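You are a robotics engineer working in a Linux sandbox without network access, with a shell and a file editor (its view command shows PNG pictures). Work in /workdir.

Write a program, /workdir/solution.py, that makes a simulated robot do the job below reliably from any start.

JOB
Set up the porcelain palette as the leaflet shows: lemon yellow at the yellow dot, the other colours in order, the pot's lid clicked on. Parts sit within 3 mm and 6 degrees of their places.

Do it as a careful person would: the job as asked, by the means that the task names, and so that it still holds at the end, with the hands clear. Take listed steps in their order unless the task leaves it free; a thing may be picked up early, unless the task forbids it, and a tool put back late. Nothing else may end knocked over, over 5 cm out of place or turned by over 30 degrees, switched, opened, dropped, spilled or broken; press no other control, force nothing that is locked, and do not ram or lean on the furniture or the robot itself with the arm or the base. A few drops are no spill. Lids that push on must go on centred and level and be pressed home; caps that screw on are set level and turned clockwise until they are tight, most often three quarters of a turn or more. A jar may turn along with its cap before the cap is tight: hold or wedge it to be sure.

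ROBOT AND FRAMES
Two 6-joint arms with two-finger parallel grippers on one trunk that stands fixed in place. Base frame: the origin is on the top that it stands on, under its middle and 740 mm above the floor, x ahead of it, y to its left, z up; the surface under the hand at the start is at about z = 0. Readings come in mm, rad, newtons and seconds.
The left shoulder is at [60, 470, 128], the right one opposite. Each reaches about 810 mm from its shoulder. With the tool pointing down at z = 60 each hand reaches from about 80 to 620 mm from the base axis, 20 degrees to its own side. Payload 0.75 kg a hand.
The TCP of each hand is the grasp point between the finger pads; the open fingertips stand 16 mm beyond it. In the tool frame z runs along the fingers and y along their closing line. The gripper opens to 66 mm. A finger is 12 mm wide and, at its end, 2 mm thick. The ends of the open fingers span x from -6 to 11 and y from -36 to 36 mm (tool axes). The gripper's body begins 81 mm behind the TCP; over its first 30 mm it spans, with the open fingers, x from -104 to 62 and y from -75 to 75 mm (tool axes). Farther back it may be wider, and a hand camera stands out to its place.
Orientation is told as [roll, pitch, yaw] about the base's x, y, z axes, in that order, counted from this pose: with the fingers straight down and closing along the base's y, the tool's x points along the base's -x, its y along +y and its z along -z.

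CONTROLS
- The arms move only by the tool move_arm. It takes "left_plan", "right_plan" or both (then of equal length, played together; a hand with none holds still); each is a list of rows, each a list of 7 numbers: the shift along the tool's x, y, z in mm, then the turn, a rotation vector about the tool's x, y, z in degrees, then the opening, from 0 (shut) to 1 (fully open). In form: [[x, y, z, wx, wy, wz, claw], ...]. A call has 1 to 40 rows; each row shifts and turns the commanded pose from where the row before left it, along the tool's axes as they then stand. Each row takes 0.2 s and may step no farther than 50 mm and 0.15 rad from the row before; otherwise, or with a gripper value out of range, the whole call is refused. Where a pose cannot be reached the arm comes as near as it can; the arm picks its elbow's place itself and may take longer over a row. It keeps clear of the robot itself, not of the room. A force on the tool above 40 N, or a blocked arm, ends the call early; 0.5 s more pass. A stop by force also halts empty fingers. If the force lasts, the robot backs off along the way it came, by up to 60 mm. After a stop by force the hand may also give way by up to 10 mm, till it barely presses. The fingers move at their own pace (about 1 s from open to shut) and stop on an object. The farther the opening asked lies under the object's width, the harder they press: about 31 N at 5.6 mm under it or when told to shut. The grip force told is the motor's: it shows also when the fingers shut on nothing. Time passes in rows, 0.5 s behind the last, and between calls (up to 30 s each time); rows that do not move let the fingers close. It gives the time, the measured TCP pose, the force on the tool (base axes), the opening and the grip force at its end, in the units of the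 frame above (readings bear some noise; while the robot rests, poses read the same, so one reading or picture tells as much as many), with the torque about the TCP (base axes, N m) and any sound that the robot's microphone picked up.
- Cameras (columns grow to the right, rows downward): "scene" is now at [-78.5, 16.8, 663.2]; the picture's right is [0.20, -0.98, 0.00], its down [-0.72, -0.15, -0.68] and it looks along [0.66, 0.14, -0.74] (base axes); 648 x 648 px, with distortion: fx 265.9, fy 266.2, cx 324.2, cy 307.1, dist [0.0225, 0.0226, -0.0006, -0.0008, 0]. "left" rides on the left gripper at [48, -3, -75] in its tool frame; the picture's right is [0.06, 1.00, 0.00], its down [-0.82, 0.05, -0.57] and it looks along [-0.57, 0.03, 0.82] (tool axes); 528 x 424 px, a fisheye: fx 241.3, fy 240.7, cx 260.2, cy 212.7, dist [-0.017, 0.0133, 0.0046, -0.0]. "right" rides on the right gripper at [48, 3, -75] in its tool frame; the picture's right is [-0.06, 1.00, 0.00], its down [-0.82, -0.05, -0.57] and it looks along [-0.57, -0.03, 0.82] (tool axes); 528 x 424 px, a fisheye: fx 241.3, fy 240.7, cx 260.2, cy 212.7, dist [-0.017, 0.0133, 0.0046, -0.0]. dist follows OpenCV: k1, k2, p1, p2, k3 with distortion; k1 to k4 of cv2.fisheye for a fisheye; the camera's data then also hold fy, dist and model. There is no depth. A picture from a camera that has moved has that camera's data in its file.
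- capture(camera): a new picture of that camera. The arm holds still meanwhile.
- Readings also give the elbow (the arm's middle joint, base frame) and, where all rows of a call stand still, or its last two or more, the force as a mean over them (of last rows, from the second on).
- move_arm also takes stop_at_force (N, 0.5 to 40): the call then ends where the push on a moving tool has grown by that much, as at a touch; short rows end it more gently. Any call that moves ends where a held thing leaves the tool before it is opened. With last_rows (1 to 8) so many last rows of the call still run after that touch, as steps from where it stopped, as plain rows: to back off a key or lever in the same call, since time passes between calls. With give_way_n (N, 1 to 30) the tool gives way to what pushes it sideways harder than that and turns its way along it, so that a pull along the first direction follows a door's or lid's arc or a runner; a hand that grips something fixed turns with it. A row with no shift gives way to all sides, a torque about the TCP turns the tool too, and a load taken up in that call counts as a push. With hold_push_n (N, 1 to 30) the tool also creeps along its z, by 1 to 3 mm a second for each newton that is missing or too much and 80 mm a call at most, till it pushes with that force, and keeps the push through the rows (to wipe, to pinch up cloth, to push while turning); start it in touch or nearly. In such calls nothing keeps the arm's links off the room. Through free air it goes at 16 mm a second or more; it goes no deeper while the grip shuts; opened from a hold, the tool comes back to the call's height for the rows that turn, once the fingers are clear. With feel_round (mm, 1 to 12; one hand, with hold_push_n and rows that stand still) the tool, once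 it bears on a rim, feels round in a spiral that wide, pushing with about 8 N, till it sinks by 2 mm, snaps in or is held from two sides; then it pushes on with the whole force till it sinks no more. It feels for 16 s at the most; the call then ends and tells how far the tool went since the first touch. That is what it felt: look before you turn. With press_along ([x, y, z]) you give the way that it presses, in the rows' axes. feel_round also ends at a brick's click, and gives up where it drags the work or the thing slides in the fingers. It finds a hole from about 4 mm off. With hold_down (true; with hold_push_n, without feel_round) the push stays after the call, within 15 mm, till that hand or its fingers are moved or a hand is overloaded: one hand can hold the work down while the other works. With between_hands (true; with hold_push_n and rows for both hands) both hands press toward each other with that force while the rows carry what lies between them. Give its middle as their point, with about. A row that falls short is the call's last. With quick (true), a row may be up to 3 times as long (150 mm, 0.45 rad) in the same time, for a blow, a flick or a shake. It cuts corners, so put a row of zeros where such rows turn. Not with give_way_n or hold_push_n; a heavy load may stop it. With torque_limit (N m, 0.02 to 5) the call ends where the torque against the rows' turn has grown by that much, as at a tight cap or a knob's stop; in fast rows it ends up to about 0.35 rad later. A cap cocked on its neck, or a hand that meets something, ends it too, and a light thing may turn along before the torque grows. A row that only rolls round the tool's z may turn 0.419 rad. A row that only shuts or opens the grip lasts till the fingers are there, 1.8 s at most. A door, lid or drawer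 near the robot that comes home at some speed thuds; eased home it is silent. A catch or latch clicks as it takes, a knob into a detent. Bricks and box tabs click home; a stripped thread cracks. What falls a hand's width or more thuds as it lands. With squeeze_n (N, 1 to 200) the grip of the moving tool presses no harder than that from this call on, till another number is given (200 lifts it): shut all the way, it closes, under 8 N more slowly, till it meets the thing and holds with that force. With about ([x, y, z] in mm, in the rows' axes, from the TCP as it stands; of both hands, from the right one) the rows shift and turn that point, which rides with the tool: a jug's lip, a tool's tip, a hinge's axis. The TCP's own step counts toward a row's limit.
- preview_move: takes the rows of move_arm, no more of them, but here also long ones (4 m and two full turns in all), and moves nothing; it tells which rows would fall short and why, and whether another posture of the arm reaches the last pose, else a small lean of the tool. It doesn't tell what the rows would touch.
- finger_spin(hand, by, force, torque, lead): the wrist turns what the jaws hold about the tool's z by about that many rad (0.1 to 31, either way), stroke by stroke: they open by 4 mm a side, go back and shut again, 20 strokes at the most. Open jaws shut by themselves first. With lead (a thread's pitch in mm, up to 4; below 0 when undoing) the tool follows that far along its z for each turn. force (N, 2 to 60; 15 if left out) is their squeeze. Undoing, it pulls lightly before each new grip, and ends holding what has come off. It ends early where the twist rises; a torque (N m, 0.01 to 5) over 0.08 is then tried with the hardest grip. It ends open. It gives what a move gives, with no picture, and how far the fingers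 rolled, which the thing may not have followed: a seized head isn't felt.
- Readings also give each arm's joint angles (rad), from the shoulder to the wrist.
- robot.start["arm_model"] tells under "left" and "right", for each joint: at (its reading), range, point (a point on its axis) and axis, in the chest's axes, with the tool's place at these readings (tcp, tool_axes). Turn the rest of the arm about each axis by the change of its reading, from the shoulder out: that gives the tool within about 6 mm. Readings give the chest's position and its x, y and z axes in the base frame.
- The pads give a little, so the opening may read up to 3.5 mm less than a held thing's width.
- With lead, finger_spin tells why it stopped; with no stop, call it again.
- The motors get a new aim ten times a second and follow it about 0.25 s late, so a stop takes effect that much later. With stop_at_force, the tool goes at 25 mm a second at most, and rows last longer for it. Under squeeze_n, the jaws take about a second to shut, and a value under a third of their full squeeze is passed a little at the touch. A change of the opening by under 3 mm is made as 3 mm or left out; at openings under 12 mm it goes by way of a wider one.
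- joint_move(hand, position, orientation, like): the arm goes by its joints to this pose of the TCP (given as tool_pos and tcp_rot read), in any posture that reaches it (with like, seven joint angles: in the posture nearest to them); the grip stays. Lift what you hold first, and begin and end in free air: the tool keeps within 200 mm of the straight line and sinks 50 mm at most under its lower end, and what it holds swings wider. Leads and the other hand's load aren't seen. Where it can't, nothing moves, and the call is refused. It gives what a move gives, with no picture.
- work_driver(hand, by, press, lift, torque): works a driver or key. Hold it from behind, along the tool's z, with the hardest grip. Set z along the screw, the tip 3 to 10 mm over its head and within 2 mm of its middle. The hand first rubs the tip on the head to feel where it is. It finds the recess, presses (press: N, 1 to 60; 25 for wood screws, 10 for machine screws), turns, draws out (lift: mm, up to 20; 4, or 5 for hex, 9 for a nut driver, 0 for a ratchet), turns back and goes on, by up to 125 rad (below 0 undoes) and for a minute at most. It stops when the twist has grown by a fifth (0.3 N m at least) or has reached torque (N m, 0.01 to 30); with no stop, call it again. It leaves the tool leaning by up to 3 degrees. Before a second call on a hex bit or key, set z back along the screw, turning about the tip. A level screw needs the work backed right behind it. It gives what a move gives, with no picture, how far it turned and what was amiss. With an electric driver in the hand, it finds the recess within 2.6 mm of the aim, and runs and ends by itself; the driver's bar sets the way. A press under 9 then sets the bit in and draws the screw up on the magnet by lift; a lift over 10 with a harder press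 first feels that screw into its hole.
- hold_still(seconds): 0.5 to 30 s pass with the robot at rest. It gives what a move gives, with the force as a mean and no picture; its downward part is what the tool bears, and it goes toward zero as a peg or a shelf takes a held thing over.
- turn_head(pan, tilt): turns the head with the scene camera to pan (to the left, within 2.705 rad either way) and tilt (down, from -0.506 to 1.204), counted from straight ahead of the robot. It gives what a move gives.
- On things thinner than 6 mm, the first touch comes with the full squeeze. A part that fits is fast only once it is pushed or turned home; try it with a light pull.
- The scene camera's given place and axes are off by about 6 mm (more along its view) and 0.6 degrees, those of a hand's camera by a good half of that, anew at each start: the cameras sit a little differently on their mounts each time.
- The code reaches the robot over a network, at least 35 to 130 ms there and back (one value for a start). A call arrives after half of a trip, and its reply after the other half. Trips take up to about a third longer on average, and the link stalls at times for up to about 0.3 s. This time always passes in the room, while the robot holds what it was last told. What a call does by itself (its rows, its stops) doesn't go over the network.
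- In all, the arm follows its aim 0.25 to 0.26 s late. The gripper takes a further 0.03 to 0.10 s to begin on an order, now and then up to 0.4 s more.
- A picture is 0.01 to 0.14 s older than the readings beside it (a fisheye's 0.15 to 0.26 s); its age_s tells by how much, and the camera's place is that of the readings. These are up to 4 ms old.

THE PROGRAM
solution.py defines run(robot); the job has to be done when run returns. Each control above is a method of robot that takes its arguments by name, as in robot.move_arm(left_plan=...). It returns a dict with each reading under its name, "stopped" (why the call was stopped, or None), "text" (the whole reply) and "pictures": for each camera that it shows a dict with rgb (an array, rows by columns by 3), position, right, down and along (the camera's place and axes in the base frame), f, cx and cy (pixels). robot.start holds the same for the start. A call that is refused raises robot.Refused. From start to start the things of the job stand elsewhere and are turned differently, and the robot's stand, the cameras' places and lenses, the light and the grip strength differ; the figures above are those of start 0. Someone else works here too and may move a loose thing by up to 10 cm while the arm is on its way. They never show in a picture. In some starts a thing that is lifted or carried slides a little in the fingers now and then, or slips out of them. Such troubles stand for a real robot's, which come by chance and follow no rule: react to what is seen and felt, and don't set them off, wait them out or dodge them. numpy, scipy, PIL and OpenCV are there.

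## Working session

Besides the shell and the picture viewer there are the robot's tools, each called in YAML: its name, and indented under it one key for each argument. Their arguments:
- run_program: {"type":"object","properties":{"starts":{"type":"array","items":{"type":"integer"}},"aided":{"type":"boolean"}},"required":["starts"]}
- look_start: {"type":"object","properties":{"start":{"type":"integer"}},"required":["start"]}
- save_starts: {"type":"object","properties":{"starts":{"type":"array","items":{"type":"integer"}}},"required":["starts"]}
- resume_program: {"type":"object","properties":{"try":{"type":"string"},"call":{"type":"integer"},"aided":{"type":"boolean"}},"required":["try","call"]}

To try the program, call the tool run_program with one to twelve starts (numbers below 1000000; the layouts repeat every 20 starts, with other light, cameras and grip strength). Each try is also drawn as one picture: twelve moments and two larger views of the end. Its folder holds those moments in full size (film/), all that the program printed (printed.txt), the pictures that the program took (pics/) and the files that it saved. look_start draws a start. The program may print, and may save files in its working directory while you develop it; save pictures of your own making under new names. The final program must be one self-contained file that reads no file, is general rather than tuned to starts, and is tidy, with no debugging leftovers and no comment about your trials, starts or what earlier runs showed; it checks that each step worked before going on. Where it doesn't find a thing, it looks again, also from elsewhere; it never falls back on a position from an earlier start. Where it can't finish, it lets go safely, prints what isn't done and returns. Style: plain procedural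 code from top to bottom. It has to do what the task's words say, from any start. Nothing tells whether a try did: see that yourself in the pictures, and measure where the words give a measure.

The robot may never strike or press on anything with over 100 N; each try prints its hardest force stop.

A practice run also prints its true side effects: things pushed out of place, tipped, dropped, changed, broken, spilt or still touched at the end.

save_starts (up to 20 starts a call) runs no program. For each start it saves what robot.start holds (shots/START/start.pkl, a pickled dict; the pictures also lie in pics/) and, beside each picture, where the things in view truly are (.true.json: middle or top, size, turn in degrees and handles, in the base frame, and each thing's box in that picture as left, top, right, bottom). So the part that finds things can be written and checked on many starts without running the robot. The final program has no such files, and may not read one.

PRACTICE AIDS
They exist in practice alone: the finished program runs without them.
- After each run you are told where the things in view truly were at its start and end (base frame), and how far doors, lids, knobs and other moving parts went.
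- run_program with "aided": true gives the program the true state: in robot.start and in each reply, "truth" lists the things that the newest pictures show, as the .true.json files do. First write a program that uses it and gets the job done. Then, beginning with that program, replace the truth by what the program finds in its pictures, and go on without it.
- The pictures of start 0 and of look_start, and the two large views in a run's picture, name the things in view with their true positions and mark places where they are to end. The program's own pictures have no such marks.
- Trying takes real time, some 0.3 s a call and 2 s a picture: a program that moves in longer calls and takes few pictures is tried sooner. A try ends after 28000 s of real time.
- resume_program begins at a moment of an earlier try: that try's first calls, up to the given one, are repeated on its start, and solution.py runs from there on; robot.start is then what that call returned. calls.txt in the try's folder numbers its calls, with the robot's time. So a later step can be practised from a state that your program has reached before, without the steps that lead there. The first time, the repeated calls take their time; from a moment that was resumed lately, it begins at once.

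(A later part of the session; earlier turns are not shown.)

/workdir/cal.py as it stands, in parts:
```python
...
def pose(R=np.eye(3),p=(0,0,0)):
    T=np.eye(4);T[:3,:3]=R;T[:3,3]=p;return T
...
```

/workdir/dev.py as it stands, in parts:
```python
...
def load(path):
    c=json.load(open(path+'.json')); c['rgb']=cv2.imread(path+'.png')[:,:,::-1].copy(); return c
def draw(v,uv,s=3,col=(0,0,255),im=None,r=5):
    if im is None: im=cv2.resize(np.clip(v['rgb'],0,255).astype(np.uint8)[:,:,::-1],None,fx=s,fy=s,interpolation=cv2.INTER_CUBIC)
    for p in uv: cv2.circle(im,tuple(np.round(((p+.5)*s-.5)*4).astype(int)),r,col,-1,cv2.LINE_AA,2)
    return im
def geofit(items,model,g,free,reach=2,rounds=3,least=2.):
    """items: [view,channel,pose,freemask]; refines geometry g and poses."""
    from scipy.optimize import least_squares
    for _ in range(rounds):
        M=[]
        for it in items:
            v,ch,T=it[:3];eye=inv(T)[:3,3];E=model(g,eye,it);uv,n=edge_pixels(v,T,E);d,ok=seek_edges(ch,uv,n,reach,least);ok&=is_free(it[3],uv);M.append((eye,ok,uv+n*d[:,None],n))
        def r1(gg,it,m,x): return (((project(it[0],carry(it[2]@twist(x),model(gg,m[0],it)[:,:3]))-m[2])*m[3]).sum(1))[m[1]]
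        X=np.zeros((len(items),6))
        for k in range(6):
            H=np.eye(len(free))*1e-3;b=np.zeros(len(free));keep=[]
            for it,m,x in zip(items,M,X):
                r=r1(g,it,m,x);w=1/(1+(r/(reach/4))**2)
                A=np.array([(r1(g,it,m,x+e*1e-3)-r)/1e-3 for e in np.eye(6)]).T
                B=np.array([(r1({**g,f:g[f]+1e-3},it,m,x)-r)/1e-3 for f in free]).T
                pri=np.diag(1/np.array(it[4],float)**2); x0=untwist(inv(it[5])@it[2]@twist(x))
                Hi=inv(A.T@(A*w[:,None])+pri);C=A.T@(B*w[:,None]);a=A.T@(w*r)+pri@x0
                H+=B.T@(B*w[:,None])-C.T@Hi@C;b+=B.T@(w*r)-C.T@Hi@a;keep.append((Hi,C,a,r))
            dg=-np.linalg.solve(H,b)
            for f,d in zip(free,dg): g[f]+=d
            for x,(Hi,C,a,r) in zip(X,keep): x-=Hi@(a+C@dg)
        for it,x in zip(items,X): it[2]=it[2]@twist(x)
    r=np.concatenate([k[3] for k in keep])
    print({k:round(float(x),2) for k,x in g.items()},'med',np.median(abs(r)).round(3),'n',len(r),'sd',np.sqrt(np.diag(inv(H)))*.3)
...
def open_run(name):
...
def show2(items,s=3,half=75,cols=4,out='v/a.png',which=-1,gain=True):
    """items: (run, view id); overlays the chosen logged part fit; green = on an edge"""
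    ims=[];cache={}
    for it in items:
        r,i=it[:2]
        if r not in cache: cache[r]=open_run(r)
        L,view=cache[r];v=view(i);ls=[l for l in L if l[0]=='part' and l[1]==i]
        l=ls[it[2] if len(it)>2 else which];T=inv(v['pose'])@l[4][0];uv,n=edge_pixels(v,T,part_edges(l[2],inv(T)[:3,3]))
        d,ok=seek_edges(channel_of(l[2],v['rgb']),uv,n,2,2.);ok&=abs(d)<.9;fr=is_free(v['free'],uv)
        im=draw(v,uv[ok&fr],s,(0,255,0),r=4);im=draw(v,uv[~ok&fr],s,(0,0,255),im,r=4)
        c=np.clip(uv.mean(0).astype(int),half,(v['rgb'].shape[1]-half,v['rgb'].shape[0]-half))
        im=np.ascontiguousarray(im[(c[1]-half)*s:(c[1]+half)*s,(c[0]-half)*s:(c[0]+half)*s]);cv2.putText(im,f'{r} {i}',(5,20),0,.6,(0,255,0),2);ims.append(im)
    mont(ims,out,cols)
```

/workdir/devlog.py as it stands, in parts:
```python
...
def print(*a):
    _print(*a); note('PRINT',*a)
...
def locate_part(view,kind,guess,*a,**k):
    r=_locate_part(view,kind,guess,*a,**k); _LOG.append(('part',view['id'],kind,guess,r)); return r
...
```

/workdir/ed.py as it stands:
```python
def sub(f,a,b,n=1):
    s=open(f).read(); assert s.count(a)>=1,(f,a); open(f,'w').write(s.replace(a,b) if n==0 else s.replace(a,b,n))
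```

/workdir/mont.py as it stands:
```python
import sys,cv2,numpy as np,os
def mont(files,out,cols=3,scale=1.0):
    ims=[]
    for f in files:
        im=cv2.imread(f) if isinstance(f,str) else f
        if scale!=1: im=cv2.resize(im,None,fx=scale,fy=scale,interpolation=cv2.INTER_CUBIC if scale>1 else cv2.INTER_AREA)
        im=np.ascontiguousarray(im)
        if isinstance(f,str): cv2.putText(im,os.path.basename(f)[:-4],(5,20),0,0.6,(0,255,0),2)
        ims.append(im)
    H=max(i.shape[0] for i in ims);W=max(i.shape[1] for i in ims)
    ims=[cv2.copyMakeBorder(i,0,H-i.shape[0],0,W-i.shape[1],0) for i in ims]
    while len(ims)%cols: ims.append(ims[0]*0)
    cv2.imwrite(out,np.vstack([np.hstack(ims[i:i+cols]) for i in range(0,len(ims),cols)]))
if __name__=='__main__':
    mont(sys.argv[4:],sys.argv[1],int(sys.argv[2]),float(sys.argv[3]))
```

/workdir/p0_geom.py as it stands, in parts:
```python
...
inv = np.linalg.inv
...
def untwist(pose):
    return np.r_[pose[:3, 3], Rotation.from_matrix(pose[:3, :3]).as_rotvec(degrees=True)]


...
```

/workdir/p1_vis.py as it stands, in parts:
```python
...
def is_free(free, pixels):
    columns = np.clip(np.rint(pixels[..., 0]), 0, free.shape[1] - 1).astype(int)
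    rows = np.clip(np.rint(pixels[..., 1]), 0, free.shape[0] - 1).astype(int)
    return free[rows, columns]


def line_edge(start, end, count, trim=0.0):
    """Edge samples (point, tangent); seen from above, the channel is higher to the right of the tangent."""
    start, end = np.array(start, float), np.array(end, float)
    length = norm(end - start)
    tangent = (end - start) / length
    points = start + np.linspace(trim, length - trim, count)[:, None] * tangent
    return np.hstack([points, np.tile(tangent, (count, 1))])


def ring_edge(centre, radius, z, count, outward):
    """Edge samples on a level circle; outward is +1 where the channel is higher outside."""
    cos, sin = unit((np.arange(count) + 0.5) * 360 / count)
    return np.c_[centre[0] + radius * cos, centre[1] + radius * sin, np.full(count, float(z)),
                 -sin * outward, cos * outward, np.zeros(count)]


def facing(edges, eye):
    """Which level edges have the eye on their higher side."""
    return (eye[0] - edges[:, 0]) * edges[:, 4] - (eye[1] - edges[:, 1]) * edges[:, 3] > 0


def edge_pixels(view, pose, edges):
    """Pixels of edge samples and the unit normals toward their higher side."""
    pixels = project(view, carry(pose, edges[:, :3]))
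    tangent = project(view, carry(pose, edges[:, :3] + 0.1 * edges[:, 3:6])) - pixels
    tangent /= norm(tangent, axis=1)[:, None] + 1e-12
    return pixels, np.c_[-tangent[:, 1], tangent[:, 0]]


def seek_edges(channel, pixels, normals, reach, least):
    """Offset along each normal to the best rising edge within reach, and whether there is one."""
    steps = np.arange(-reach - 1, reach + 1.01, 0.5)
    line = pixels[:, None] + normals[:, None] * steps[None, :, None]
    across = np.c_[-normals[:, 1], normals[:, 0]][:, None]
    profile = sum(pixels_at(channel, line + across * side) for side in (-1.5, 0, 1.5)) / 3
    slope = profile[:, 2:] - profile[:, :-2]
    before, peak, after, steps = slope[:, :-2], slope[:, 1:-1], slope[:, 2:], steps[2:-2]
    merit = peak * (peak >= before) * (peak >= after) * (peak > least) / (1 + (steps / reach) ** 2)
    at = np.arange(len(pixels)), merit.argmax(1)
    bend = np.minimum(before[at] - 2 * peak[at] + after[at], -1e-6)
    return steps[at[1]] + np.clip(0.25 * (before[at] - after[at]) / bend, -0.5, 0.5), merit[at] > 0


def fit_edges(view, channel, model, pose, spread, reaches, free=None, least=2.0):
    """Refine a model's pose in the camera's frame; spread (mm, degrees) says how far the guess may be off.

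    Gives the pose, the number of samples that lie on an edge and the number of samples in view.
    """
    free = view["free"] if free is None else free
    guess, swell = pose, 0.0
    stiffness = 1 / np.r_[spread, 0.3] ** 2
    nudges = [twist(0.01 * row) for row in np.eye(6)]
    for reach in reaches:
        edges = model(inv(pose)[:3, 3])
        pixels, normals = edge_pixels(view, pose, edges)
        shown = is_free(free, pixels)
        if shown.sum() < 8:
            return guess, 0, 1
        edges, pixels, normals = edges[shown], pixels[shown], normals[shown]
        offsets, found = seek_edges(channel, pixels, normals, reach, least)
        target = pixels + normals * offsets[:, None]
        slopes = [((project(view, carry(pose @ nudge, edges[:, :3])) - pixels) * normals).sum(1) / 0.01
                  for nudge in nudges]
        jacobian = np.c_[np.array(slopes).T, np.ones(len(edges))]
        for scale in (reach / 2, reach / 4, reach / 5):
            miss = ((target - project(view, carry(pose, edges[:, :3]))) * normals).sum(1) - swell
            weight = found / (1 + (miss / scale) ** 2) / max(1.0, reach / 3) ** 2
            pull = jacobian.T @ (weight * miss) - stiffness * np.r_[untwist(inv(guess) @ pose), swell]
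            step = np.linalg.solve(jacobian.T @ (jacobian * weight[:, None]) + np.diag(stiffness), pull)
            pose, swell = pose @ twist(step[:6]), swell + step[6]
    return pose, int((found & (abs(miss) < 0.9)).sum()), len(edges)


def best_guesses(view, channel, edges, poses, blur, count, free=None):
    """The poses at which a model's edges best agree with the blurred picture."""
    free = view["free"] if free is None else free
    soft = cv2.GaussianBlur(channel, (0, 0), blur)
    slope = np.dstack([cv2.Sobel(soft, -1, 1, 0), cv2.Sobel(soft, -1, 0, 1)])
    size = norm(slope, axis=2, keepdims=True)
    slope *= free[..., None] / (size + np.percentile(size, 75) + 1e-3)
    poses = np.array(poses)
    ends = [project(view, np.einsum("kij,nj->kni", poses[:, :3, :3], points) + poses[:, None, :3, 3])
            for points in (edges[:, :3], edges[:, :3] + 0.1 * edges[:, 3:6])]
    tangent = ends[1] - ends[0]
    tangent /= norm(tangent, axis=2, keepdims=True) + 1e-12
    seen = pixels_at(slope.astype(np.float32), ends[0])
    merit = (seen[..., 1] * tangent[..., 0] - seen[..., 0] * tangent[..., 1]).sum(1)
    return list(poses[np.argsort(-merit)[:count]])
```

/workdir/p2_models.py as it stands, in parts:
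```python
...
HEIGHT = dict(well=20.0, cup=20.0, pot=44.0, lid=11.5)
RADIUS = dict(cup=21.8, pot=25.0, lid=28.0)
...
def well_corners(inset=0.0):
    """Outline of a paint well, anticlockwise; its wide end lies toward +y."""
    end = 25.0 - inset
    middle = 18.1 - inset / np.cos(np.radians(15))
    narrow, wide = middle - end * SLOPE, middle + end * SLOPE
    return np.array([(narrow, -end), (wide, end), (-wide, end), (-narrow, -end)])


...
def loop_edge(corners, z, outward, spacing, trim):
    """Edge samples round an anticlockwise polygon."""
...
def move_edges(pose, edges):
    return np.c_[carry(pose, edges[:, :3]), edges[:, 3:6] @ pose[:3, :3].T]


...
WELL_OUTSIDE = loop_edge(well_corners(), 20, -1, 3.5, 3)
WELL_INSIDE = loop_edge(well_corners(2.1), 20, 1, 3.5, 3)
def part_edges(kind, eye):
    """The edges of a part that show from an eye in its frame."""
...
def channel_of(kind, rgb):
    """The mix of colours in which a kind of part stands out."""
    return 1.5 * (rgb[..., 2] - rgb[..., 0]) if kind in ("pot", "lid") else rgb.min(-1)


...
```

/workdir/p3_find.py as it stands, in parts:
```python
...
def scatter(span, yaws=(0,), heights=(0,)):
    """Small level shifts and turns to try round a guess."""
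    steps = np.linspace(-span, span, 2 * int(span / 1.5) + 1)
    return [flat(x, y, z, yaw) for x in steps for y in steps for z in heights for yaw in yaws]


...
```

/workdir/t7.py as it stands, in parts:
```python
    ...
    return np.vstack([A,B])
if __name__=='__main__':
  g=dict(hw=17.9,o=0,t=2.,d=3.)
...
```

View /workdir/v/a.png

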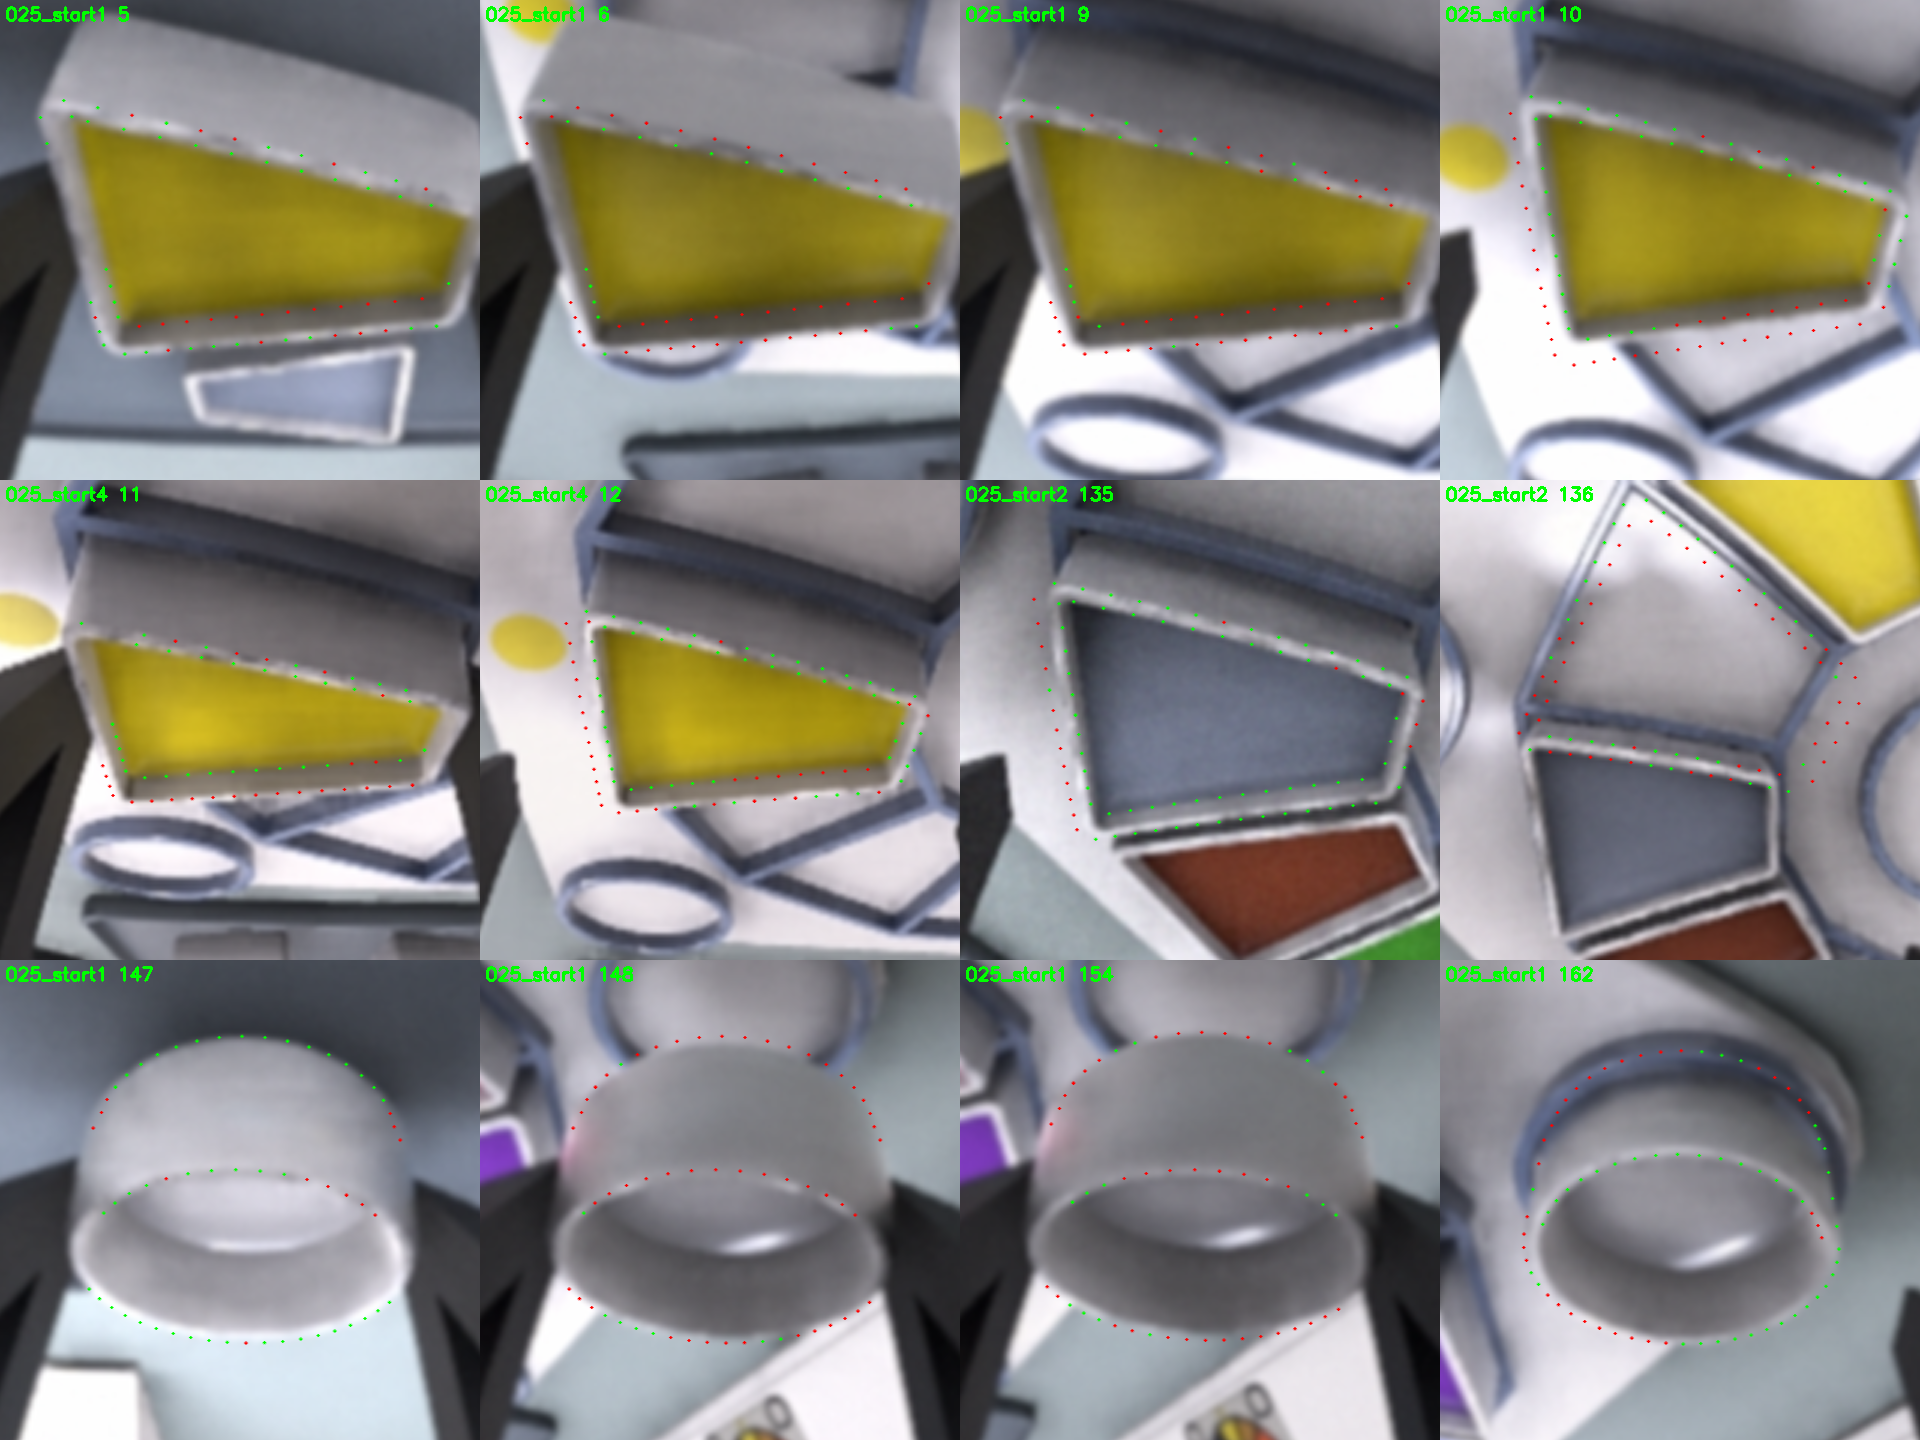

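```bash
cd /workdir && cat > mkset.py <<'E'
# builds a data set of logged part fits: (run, view id, tag, kind, name, reference pose, guess)
from dev import *
out=[]
for r in sys.argv[1:]:
    L,view=open_run(r);name=None;last=[];held=None;pal=None;H={l[1]:l for l in L if l[0]=='hand'};n=0
    for k,l in enumerate(L):
        if l[0]=='view': last=[]
        if l[0]=='part': last.append(l)
        if l[0]=='palette': pal=l
        if l[0]=='note':
            t=l[1][0]
            if t=='=====': name=l[1][1]
            if t=='gripped': held=None
            if t in('first','second'): out.append(dict(run=r,id=last[-1][1],tag=t,kind=last[-1][2],name=name,ref=last[-1][4][0],guess=last[-1][3],old=last[-1][4]))
            if t=='held':
                i=last[0][1];tag='lift' if held is None else 'held'
                if held is None: held=inv(H[i][3])@last[1][4][0];lift=i
                out.append(dict(run=r,id=i,tag=tag,kind=last[0][2],name=name,ref=H[i][3]@held,guess=last[0][3],old=last[1][4],lift=lift))
            if t=='RESULT': out.append(dict(run=r,id=last[-1][1],tag='seat',kind=last[-1][2],name=name,ref=last[-1][3],guess=last[-1][3],old=last[-1][4]))
pickle.dump(out,open('set.pkl','wb'))
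import collections;print(collections.Counter((o['tag'],o['kind']) for o in out))
E
python mkset.py 023_start0 025_start1 025_start2 025_start3 025_start4
cat >> dev.py <<'E'

_RUNS={}
def view_at(o):
    if o['run'] not in _RUNS: _RUNS[o['run']]=open_run(o['run'])
    return _RUNS[o['run']][1](o['id'])
def overlay(v,kind,pose,edges,s=3,half=80,label='',ch=None):
    T=inv(v['pose'])@pose;uv,n=edge_pixels(v,T,edges);fr=is_free(v['free'],uv)
    im=draw(v,uv[fr],s,(0,255,0),r=4)
    c=np.clip(uv.mean(0).astype(int),half,(v['rgb'].shape[1]-half,v['rgb'].shape[0]-half))
    im=np.ascontiguousarray(im[(c[1]-half)*s:(c[1]+half)*s,(c[0]-half)*s:(c[0]+half)*s]);cv2.putText(im,label,(5,20),0,.6,(0,255,0),2);return im
E
cat > t22.py <<'E'
# mean colour profile across model features, in mm-equivalent px, for well-fitted views
from dev import *
S=pickle.load(open('set.pkl','rb'))
ims=[]
rng=np.random.default_rng(0)
for tag,kind,n in (('lift','well',4),('second','well',2),('lift','cup',3),('lift','pot',1),('lift','lid',2)):
    X=[o for o in S if o['tag']==tag and o['kind']==kind]
    for j in rng.choice(len(X),n,False):
        o=X[j];v=view_at(o)
        if kind=='well': E=np.vstack([WELL_OUTSIDE,WELL_INSIDE,loop_edge(well_corners(),0,-1,3.5,3),loop_edge(well_corners(2.1),16.7,1,3.5,3)])
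        else: E=np.vstack([ring_edge((0,0),RADIUS[kind]-d,z,48,1) for d,z in((0,HEIGHT[kind]),(2.2,HEIGHT[kind]),(0,0))])
        ims.append(overlay(v,kind,o['old'][0],E,3,85,f"{o['run']} {o['id']}"))
mont(ims,'v/a.png',4)
E
python t22.py
```

```text
Counter({('held', 'well'): 297, ('held', 'cup'): 117, ('first', 'well'): 98, ('second', 'well'): 91, ('lift', 'well'): 87, ('seat', 'well'): 63, ('first', 'cup'): 23, ('held', 'pot'): 23, ('held', 'lid'): 23, ('second', 'cup'): 22, ('lift', 'cup'): 22, ('seat', 'cup'): 20, ('seat', 'lid'): 13, ('first', 'pot'): 7, ('second', 'pot'): 7, ('lift', 'pot'): 7, ('seat', 'pot'): 5, ('first', 'lid'): 5, ('second', 'lid'): 5, ('lift', 'lid'): 5})
```

View /workdir/v/a.png

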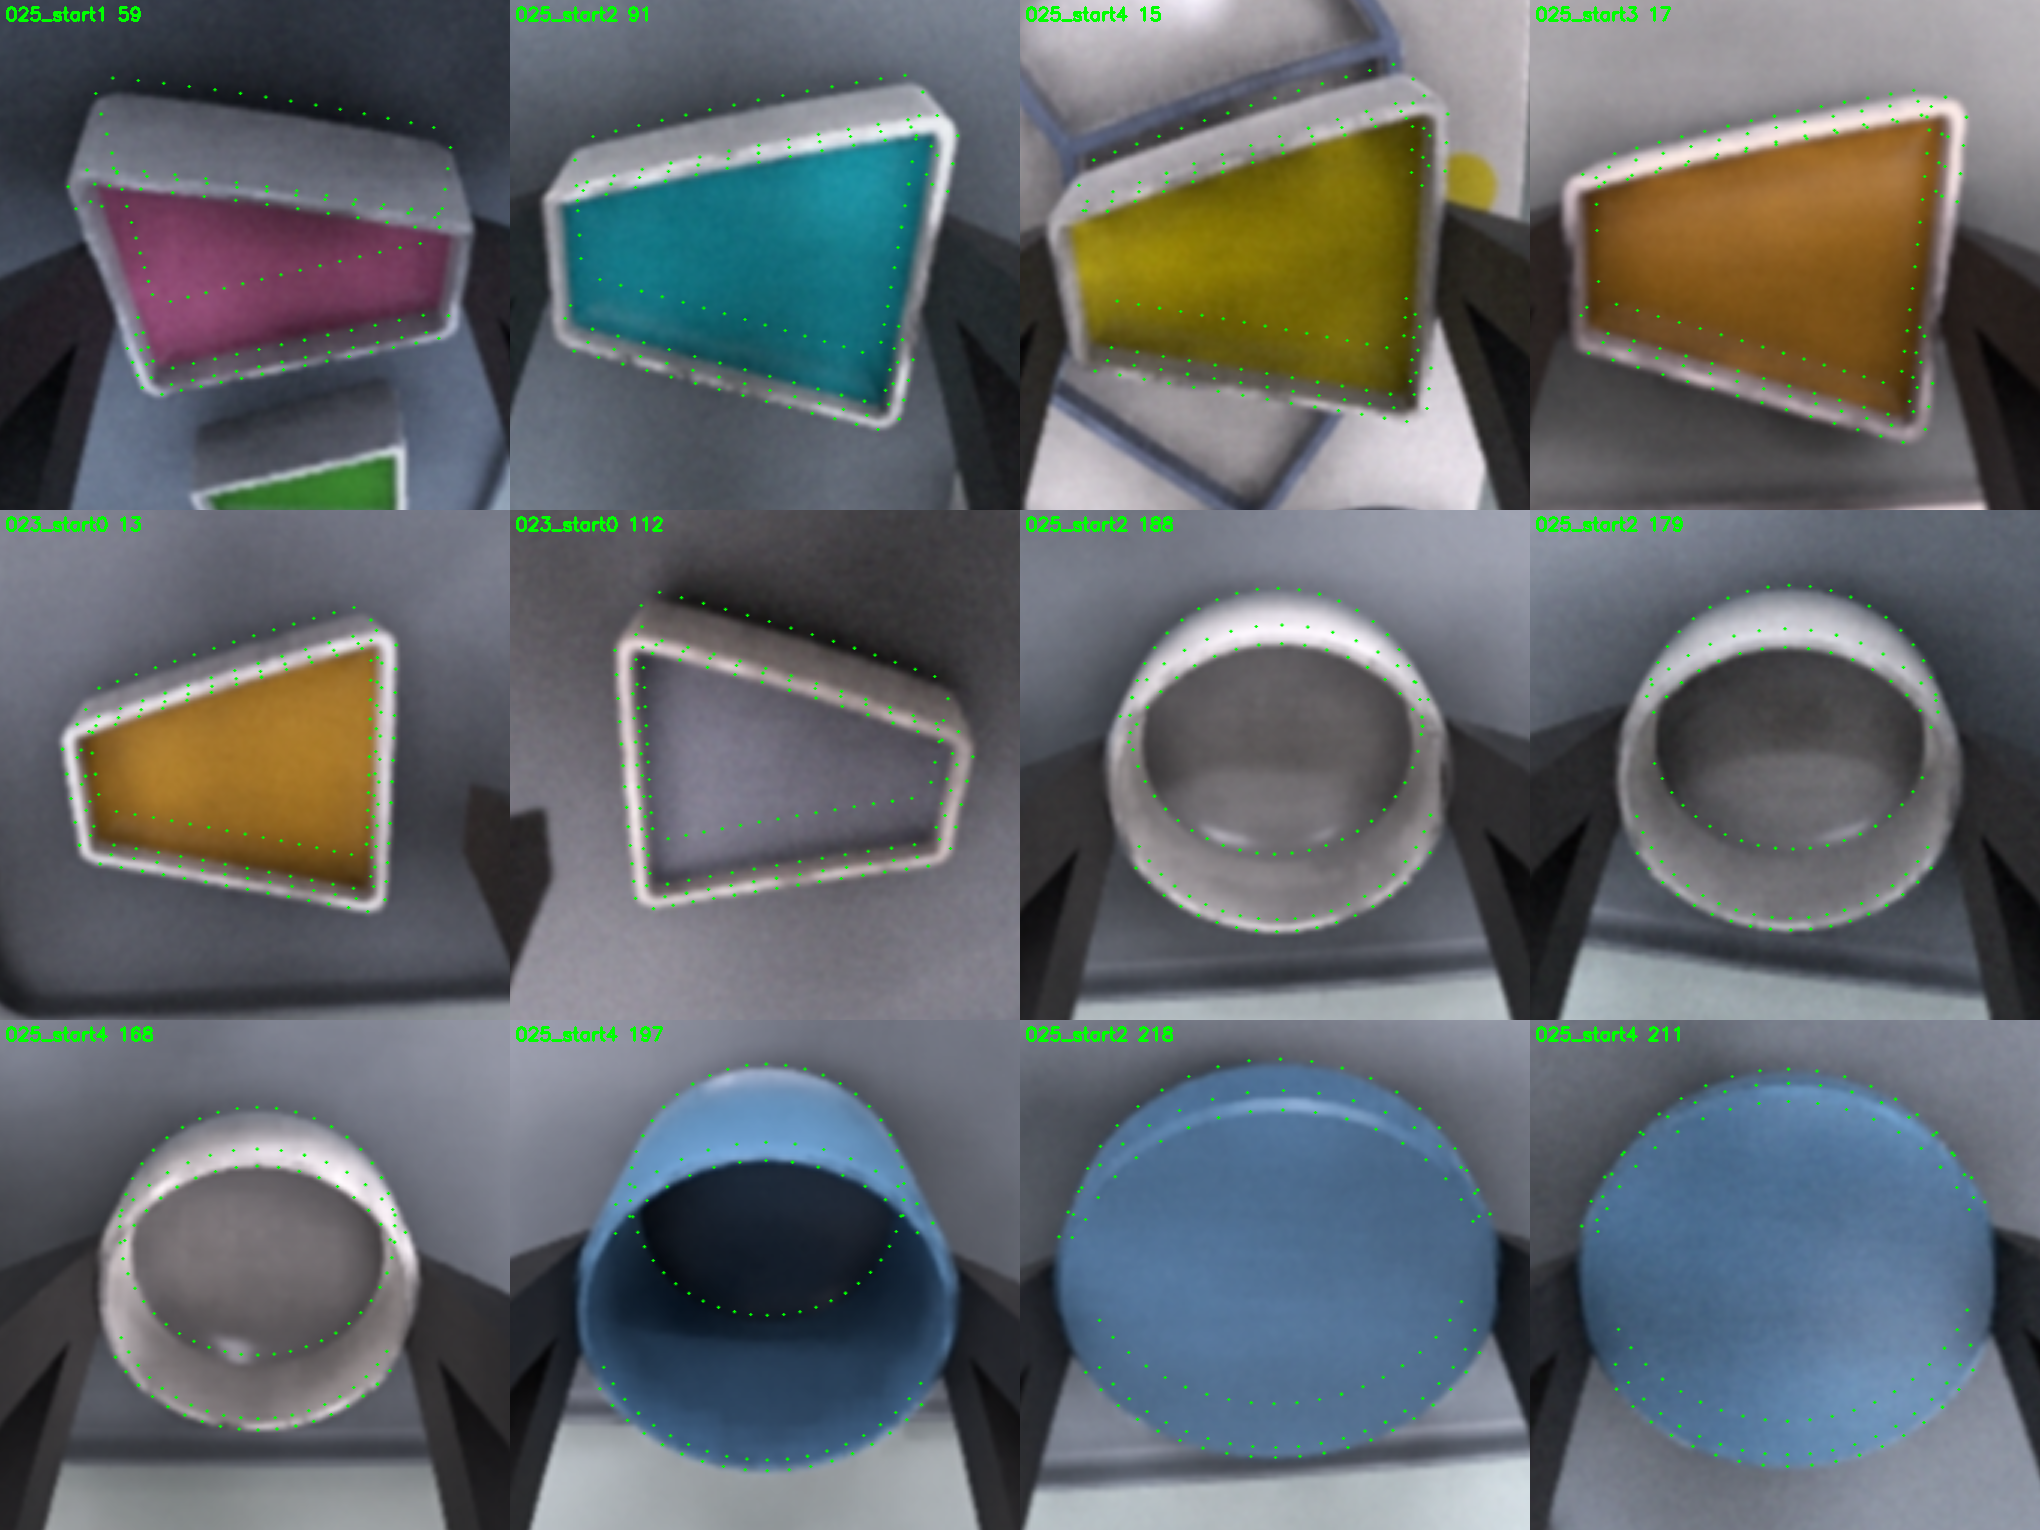

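```bash
cd /workdir && cat > t23.py <<'E'
from dev import *
S=pickle.load(open('set.pkl','rb'))
def stats(tag,kind,fn,n=120):
    X=[o for o in S if o['tag']==tag and o['kind']==kind];X=X[::max(1,len(X)//n)]
    R=np.array([fn(o) for o in X]);return X,R
lifts={}
def lift_pose(o):
    k=(o['run'],o['lift'])
    if k not in lifts:
        l=[x for x in S if x['run']==o['run'] and x['id']==o['lift'] and x['tag']=='lift'][0];v=view_at(l)
        lifts[k]=inv(v['pose'])@locate_part(v,o['kind'],l['old'][0],[],[2]*6)[0]
    return lifts[k]
def held(o):
    v=view_at(o);ref=v['pose']@lift_pose(o)
    a=locate_part(v,o['kind'],ref,[],[.02]*6);b=locate_part(v,o['kind'],ref,[],[2]*6)
    return [*untwist(inv(ref)@b[0]),a[2],b[2]]
def seat(o):
    v=view_at(o);ref=o['ref']
    k=dict(seated=True) if 'seated' in locate_part.__code__.co_varnames else {}
    b=locate_part(v,o['kind'],ref,scatter(4.5, heights=(0, 4, 8)),[2]*6,**k);a=locate_part(v,o['kind'],ref,scatter(1.5),[.7,.7,.4,.3,.3,1],**k)
    return [*untwist(inv(ref)@b[0]),a[2],b[2]]
def free(o):
    v=view_at(o);ref=o['ref']
    b=locate_part(v,o['kind'],o['guess'],scatter(6, (-4, 0, 4) if o['kind'] == "well" else (0,), (-5, 0, 5)),[5,5,8,4,4,6])
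    return [*untwist(inv(ref)@b[0]),o['old'][2],b[2]]
def report(tag,kind,fn,n=100):
    X,R=stats(tag,kind,fn,n)
    print(tag,kind,len(X),'mean',R[:,:6].mean(0),'sd',R[:,:6].std(0),'p95',np.percentile(abs(R[:,:6]),95,axis=0),'shares',np.percentile(R[:,6],[0,5,50]),np.percentile(R[:,7],[0,5,50]),'ratio',np.percentile(R[:,6]/R[:,7],[0,5,50]),flush=True)
    return X,R
if __name__=='__main__':
    np.set_printoptions(precision=2,linewidth=300)
    for kind in('well','cup'):
        report('held',kind,held);report('seat',kind,seat);report('first',kind,free,50)
E
time python t23.py
```

```text
held well 149 mean [ 0.01  0.05 -0.06  0.1   0.06 -0.13] sd [0.41 0.48 1.03 0.56 0.6  0.48] p95 [0.98 1.2  2.56 1.17 1.31 0.98] shares [0.03 0.1  0.74] [0.29 0.43 0.76] ratio [0.04 0.15 0.99]
seat well 63 mean [ 0.06  0.2   0.19  0.28  0.08 -0.06] sd [0.96 0.48 0.85 0.36 1.32 0.32] p95 [2.1  0.94 1.68 0.84 2.23 0.53] shares [0.49 0.67 0.88] [0.59 0.72 0.91] ratio [0.84 0.85 0.99]
first well 98 mean [ 0. -0. -0. -0.  0.  0.] sd [0. 0. 0. 0. 0. 0.] p95 [0. 0. 0. 0. 0. 0.] shares [0.51 0.83 0.99] [0.51 0.83 0.99] ratio [1. 1. 1.]
held cup 117 mean [-0.05 -0.1   0.69 -0.25 -0.21 -0.  ] sd [0.69 0.39 0.73 0.71 1.86 0.  ] p95 [1.82 0.95 2.06 1.57 4.42 0.  ] shares [0.09 0.12 0.61] [0.3  0.35 0.7 ] ratio [0.17 0.23 0.87]
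seat cup 20 mean [-0.07  0.05 -0.87 -0.19 -0.05 -0.  ] sd [0.35 0.49 0.54 0.38 0.61 0.  ] p95 [0.63 1.   1.56 0.76 1.01 0.  ] shares [0.58 0.6  0.77] [0.55 0.6  0.8 ] ratio [0.9  0.91 0.97]
first cup 23 mean [-0.  0. -0. -0.  0.  0.] sd [0. 0. 0. 0. 0. 0.] p95 [0. 0. 0. 0. 0. 0.] shares [0.84 0.89 0.99] [0.84 0.89 0.99] ratio [1. 1. 1.]
real	0m32.667s
user	0m31.190s
sys	0m1.557s
```

```bash
cd /workdir && grep -H "SLID" runs/025*/notes.txt | cut -c10-170; python - <<'E'
from ed import sub
sub('p1_vis.py','''def line_edge(start, end, count, trim=0.0):
    """Edge samples (point, tangent); seen from above, the channel is higher to the right of the tangent."""''','''def line_edge(start, end, count, trim=0.0):
    """Edge samples (point, tangent, 0); seen from above, the channel is higher to the right of the tangent."""''')
sub('p1_vis.py','return np.hstack([points, np.tile(tangent, (count, 1))])','return np.c_[points, np.tile(tangent, (count, 1)), np.zeros(count)]')
sub('p1_vis.py','''-sin * outward, cos * outward, np.zeros(count)]
''','''-sin * outward, cos * outward, np.zeros((count, 2))]


def either_way(edges):
    """Mark edge samples as an outline, against which the background may be higher or lower."""
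    return np.c_[edges[:, :6], np.ones(len(edges))]
''')
sub('p1_vis.py','''def seek_edges(channel, pixels, normals, reach, least):
    """Offset along each normal to the best rising edge within reach, and whether there is one."""''','''def seek_edges(channel, pixels, normals, either, reach):
    """Offset along each normal to the best edge within reach, and its sense: 1 rising, -1 falling, 0 none."""''')
sub('p1_vis.py','''    slope = profile[:, 2:] - profile[:, :-2]
''','''    rise = profile[:, 2:] - profile[:, :-2]
    slope = np.where(either[:, None], abs(rise), rise)
''')
sub('p1_vis.py','(peak > least)','(peak > 2)')
sub('p1_vis.py','''    return steps[at[1]] + np.clip(0.25 * (before[at] - after[at]) / bend, -0.5, 0.5), merit[at] > 0''','''    offsets = steps[at[1]] + np.clip(0.25 * (before[at] - after[at]) / bend, -0.5, 0.5)
    return offsets, np.sign(rise[:, 1:-1][at]) * (merit[at] > 0)''')
sub('p1_vis.py','reaches, free=None, least=2.0):','reaches, free=None):')
sub('p1_vis.py','offsets, found = seek_edges(channel, pixels, normals, reach, least)','offsets, sense = seek_edges(channel, pixels, normals, edges[:, 6], reach)')
sub('p1_vis.py','np.c_[np.array(slopes).T, np.ones(len(edges))]','np.c_[np.array(slopes).T, sense]')
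sub('p1_vis.py','* normals).sum(1) - swell\n            weight = found /','* normals).sum(1) - swell * sense\n            weight = abs(sense) /')
sub('p1_vis.py','int((found & (abs(miss) < 0.9)).sum())','int(abs(sense) @ (abs(miss) < 0.9))')
sub('p1_vis.py','''    merit = (seen[..., 1] * tangent[..., 0] - seen[..., 0] * tangent[..., 1]).sum(1)
    return list(poses[np.argsort(-merit)[:count]])''','''    merit = seen[..., 1] * tangent[..., 0] - seen[..., 0] * tangent[..., 1]
    return list(poses[np.argsort(-np.where(edges[:, 6], abs(merit), merit).sum(1))[:count]])''')
sub('p2_models.py','edges[:, 3:6] @ pose[:3, :3].T]','edges[:, 3:6] @ pose[:3, :3].T, edges[:, 6]]')
sub('dev.py','seek_edges(ch,uv,n,reach,least);ok&=','seek_edges(ch,uv,n,E[:,6],reach);ok=ok!=0;ok&=')
sub('dev.py','uv,n=edge_pixels(v,T,part_edges(l[2],inv(T)[:3,3]))\n        d,ok=seek_edges(channel_of(l[2],v[\'rgb\']),uv,n,2,2.);','E=part_edges(l[2],inv(T)[:3,3]);uv,n=edge_pixels(v,T,E)\n        d,ok=seek_edges(channel_of(l[2],v[\'rgb\']),uv,n,E[:,6],2);ok=ok!=0;')
E
cat > t24.py <<'E'
from dev import *
S=pickle.load(open('set.pkl','rb'))
def model(g,eye,it):
    top=loop_edge(well_corners(g['out']),20,-1,3.5,3,) if 0 else WELL_OUTSIDE.copy()
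    def inset(E,d): E=E.copy();E[:,:2]+=np.c_[E[:,4],-E[:,3]]*d;return E   # move toward the higher side
    near=~facing(top,it[6]);ins=WELL_INSIDE.copy();far=~facing(ins,it[6])
    a=either_way(inset(top[~near],g['out']))
    b=inset(ins[~far],g['inn']);c=inset(ins[far],g['inn']);c[:,2]-=g['depth']
    d=either_way(inset(top[near],g['foot']));d[:,2]=g['fz']
    e=inset(top[near],g['near'])
    return np.vstack([a,b,c,d,e])
items=[]
for o in [o for o in S if o['tag'] in('lift','second','first') and o['kind']=='well' and o['old'][2]>.8][::2]:
    v=view_at(o);T=inv(v['pose'])@o['old'][0];items.append([v,v['rgb'].min(2),T,v['free'],[2]*6,T,inv(T)[:3,3]])
g=dict(out=0.,inn=0.,depth=3.3,foot=1.5,fz=0.,near=0.)
geofit(items,model,g,['out','inn','depth','foot','fz'],reach=3,rounds=2);geofit(items,model,g,['out','inn','depth','foot','fz'],reach=2,rounds=2)
E
python t24.py
```

```text
start1/notes.txt:held [-1.1  0.3 -3.3 -0.5  0.7 -0.9] [16, 37, 39] 0.54 48.80 SLID [-1.1  0.3 -3.3 -0.5  0.7 -0.9]
start1/notes.txt:held [ 1.  -1.5  1.  -0.3  1.9  0.4] [8, 35, 36] 0.56 48.80 SLID [ 1.  -1.5  1.  -0.3  1.9  0.4]
start1/notes.txt:held [ 0.4 -0.2  1.  -0.   1.  -0. ] [27, 46, 61] 0.95 48.80 SLID [-1.   1.4 -3.   0.8 -1.5 -0.9]
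start1/notes.txt:held [ 0.3 -0.1 -1.1  0.9  0.6 -0.5] [6, 52, 52] 0.79 49.10 SLID [ 0.3 -0.1 -1.1  0.9  0.6 -0.5]
start1/notes.txt:held [-0.1  0.6  0.9  1.7  0.7 -0. ] [8, 26, 33] 0.48 41.80 SLID [ -6.1  -0.3 -12.9  -0.   -0.2   0. ]
start1/notes.txt:held [-0.8 -0.3 -0.4 -1.   0.5  0. ] [0, 31, 31] 0.54 41.60 SLID [-0.8 -0.3 -0.4 -1.   0.5  0. ]
start1/notes.txt:held [-2.1  0.5  1.2  0.9  1.8 -0. ] [17, 26, 26] 0.46 41.60 SLID [-2.1  0.5  1.2  0.9  1.8 -0. ]
start2/notes.txt:held [-1.1  0.4 -4.9 -0.5 -0.1  0.2] [8, 52, 58] 0.74 48.90 SLID [-1.1  0.4 -4.9 -0.5 -0.1  0.2]
start2/notes.txt:held [ 0.5  0.4 -2.3 -0.1  2.5  0.2] [10, 20, 45] 0.62 48.90 SLID [ 3.8 -0.1 -6.1 -0.7 -7.6 -1.6]
start2/notes.txt:held [-0.4 -0.6  0.7 -2.3  2.3 -0.9] [16, 48, 56] 0.67 48.90 SLID [-0.4 -0.6  0.7 -2.3  2.3 -0.9]
start2/notes.txt:held [ 0.3 -0.1 -0.1 -1.3  1.5 -0.6] [21, 43, 58] 0.79 48.90 SLID [-4.1  0.5 -0.7  1.1 11.3  2.2]
start2/notes.txt:held [-0.9 -0.2  0.7  0.2  1.7  0.4] [29, 55, 55] 0.76 48.90 SLID [-0.9 -0.2  0.7  0.2  1.7  0.4]
start2/notes.txt:held [ 0.   0.  -0.1 -0.4 -1.   0.1] [39, 57, 58] 0.90 49.10 SLID [ 0.   0.  -0.1 -0.4 -1.   0.1]
start2/notes.txt:held [-0.  -1.   1.3 -1.3  0.4 -0. ] [16, 34, 41] 0.76 42.00 SLID [ 0.  -1.3  2.  -2.5  0.1 -0. ]
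start2/notes.txt:held [-0.4  0.2 -0.3  0.9  4.5  0. ] [21, 38, 38] 0.68 42.20 SLID [-0.4  0.2 -0.3  0.9  4.5  0. ]
start2/notes.txt:held [ 0.5  0.1  0.1  0.2 -0.7  0. ] [18, 30, 30] 0.71 55.00 SLID [ 0.5  0.1  0.1  0.2 -0.7  0. ]
start3/notes.txt:held [-0.3 -1.1 -0.8  2.   0.1 -0.8] [17, 23, 41] 0.60 48.90 SLID [-1.8 -1.1 -2.1 -0.4  7.6  1.2]
start3/notes.txt:held [ 0.5 -0.4  1.3 -0.1  1.2 -0.2] [29, 53, 63] 0.94 48.90 SLID [ 2.1  0.6 -0.8  1.4 -4.1 -1.6]
start3/notes.txt:held [ 0.1 -0.1 -0.  -0.   1.2 -0. ] [16, 27, 27] 0.47 42.90 SLID [ 0.1 -0.1 -0.  -0.   1.2 -0. ]
start4/notes.txt:held [ 0.1  0.1  0.6  0.  -2.   0. ] [19, 41, 42] 0.69 42.80 SLID [ 0.1  0.1  0.6  0.  -2.   0. ]
start4/notes.txt:held [ 0.2 -0.1  0.5 -0.5 -0.9 -0. ] [25, 42, 43] 0.74 42.40 SLID [ 0.2 -0.1  0.5 -0.5 -0.9 -0. ]
start4/notes.txt:held [-0.1  0.1  0.4  0.1 -1.2 -0. ] [28, 40, 40] 0.70 42.40 SLID [-0.1  0.1  0.4  0.1 -1.2 -0. ]
start4/notes.txt:held [ 0.9 -0.5  0.4 -1.5 -1.4  0. ] [20, 39, 40] 0.70 42.40 SLID [ 0.9 -0.5  0.4 -1.5 -1.4  0. ]
start4/notes.txt:held [-0.1  0.2  0.9 -0.1 -1.2 -0. ] [25, 36, 37] 0.64 42.40 SLID [-0.1  0.2  0.9 -0.1 -1.2 -0. ]
start4/notes.txt:held [ 0.  -0.2  0.2  0.  -1.1 -0. ] [24, 37, 37] 0.66 42.40 SLID [ 0.  -0.2  0.2  0.  -1.1 -0. ]
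start4/notes.txt:held [ 0.4  0.1  0.1  0.2 -1.  -0. ] [25, 36, 37] 0.64 42.40 SLID [ 0.4  0.1  0.1  0.2 -1.  -0. ]
start4/notes.txt:held [ 0.3 -0.2  0.5 -0.7 -0.4  0. ] [22, 36, 37] 0.64 42.40 SLID [ 0.3 -0.2  0.5 -0.7 -0.4  0. ]
start4/notes.txt:held [ 0.1 -0.4 -0.3 -1.   2.2 -0. ] [12, 36, 38] 0.64 42.00 SLID [ 0.1 -0.4 -0.3 -1.   2.2 -0. ]
start4/notes.txt:held [ 1.9 -0.3 -0.2 -0.2 -2.2  0. ] [29, 48, 50] 0.76 48.80 SLID [ 1.9 -0.3 -0.2 -0.2 -2.2  0. ]
start4/notes.txt:held [ 0.   0.8  0.   0.8 -0.6 -0. ] [17, 27, 32] 0.89 54.40 SLID [ 0.1  2.  -2.   8.  -0.2 -0. ]
{'out': 0.3, 'inn': 0.01, 'depth': 3.36, 'foot': 1.26, 'fz': 1.43, 'near': 0.0} med 0.217 n 11917 sd [0.01 0.   0.02 0.02 0.07]
{'out': 0.23, 'inn': -0.0, 'depth': 3.23, 'foot': 1.05, 'fz': 1.98, 'near': 0.0} med 0.19 n 11815 sd [0.01 0.   0.02 0.02 0.07]
```

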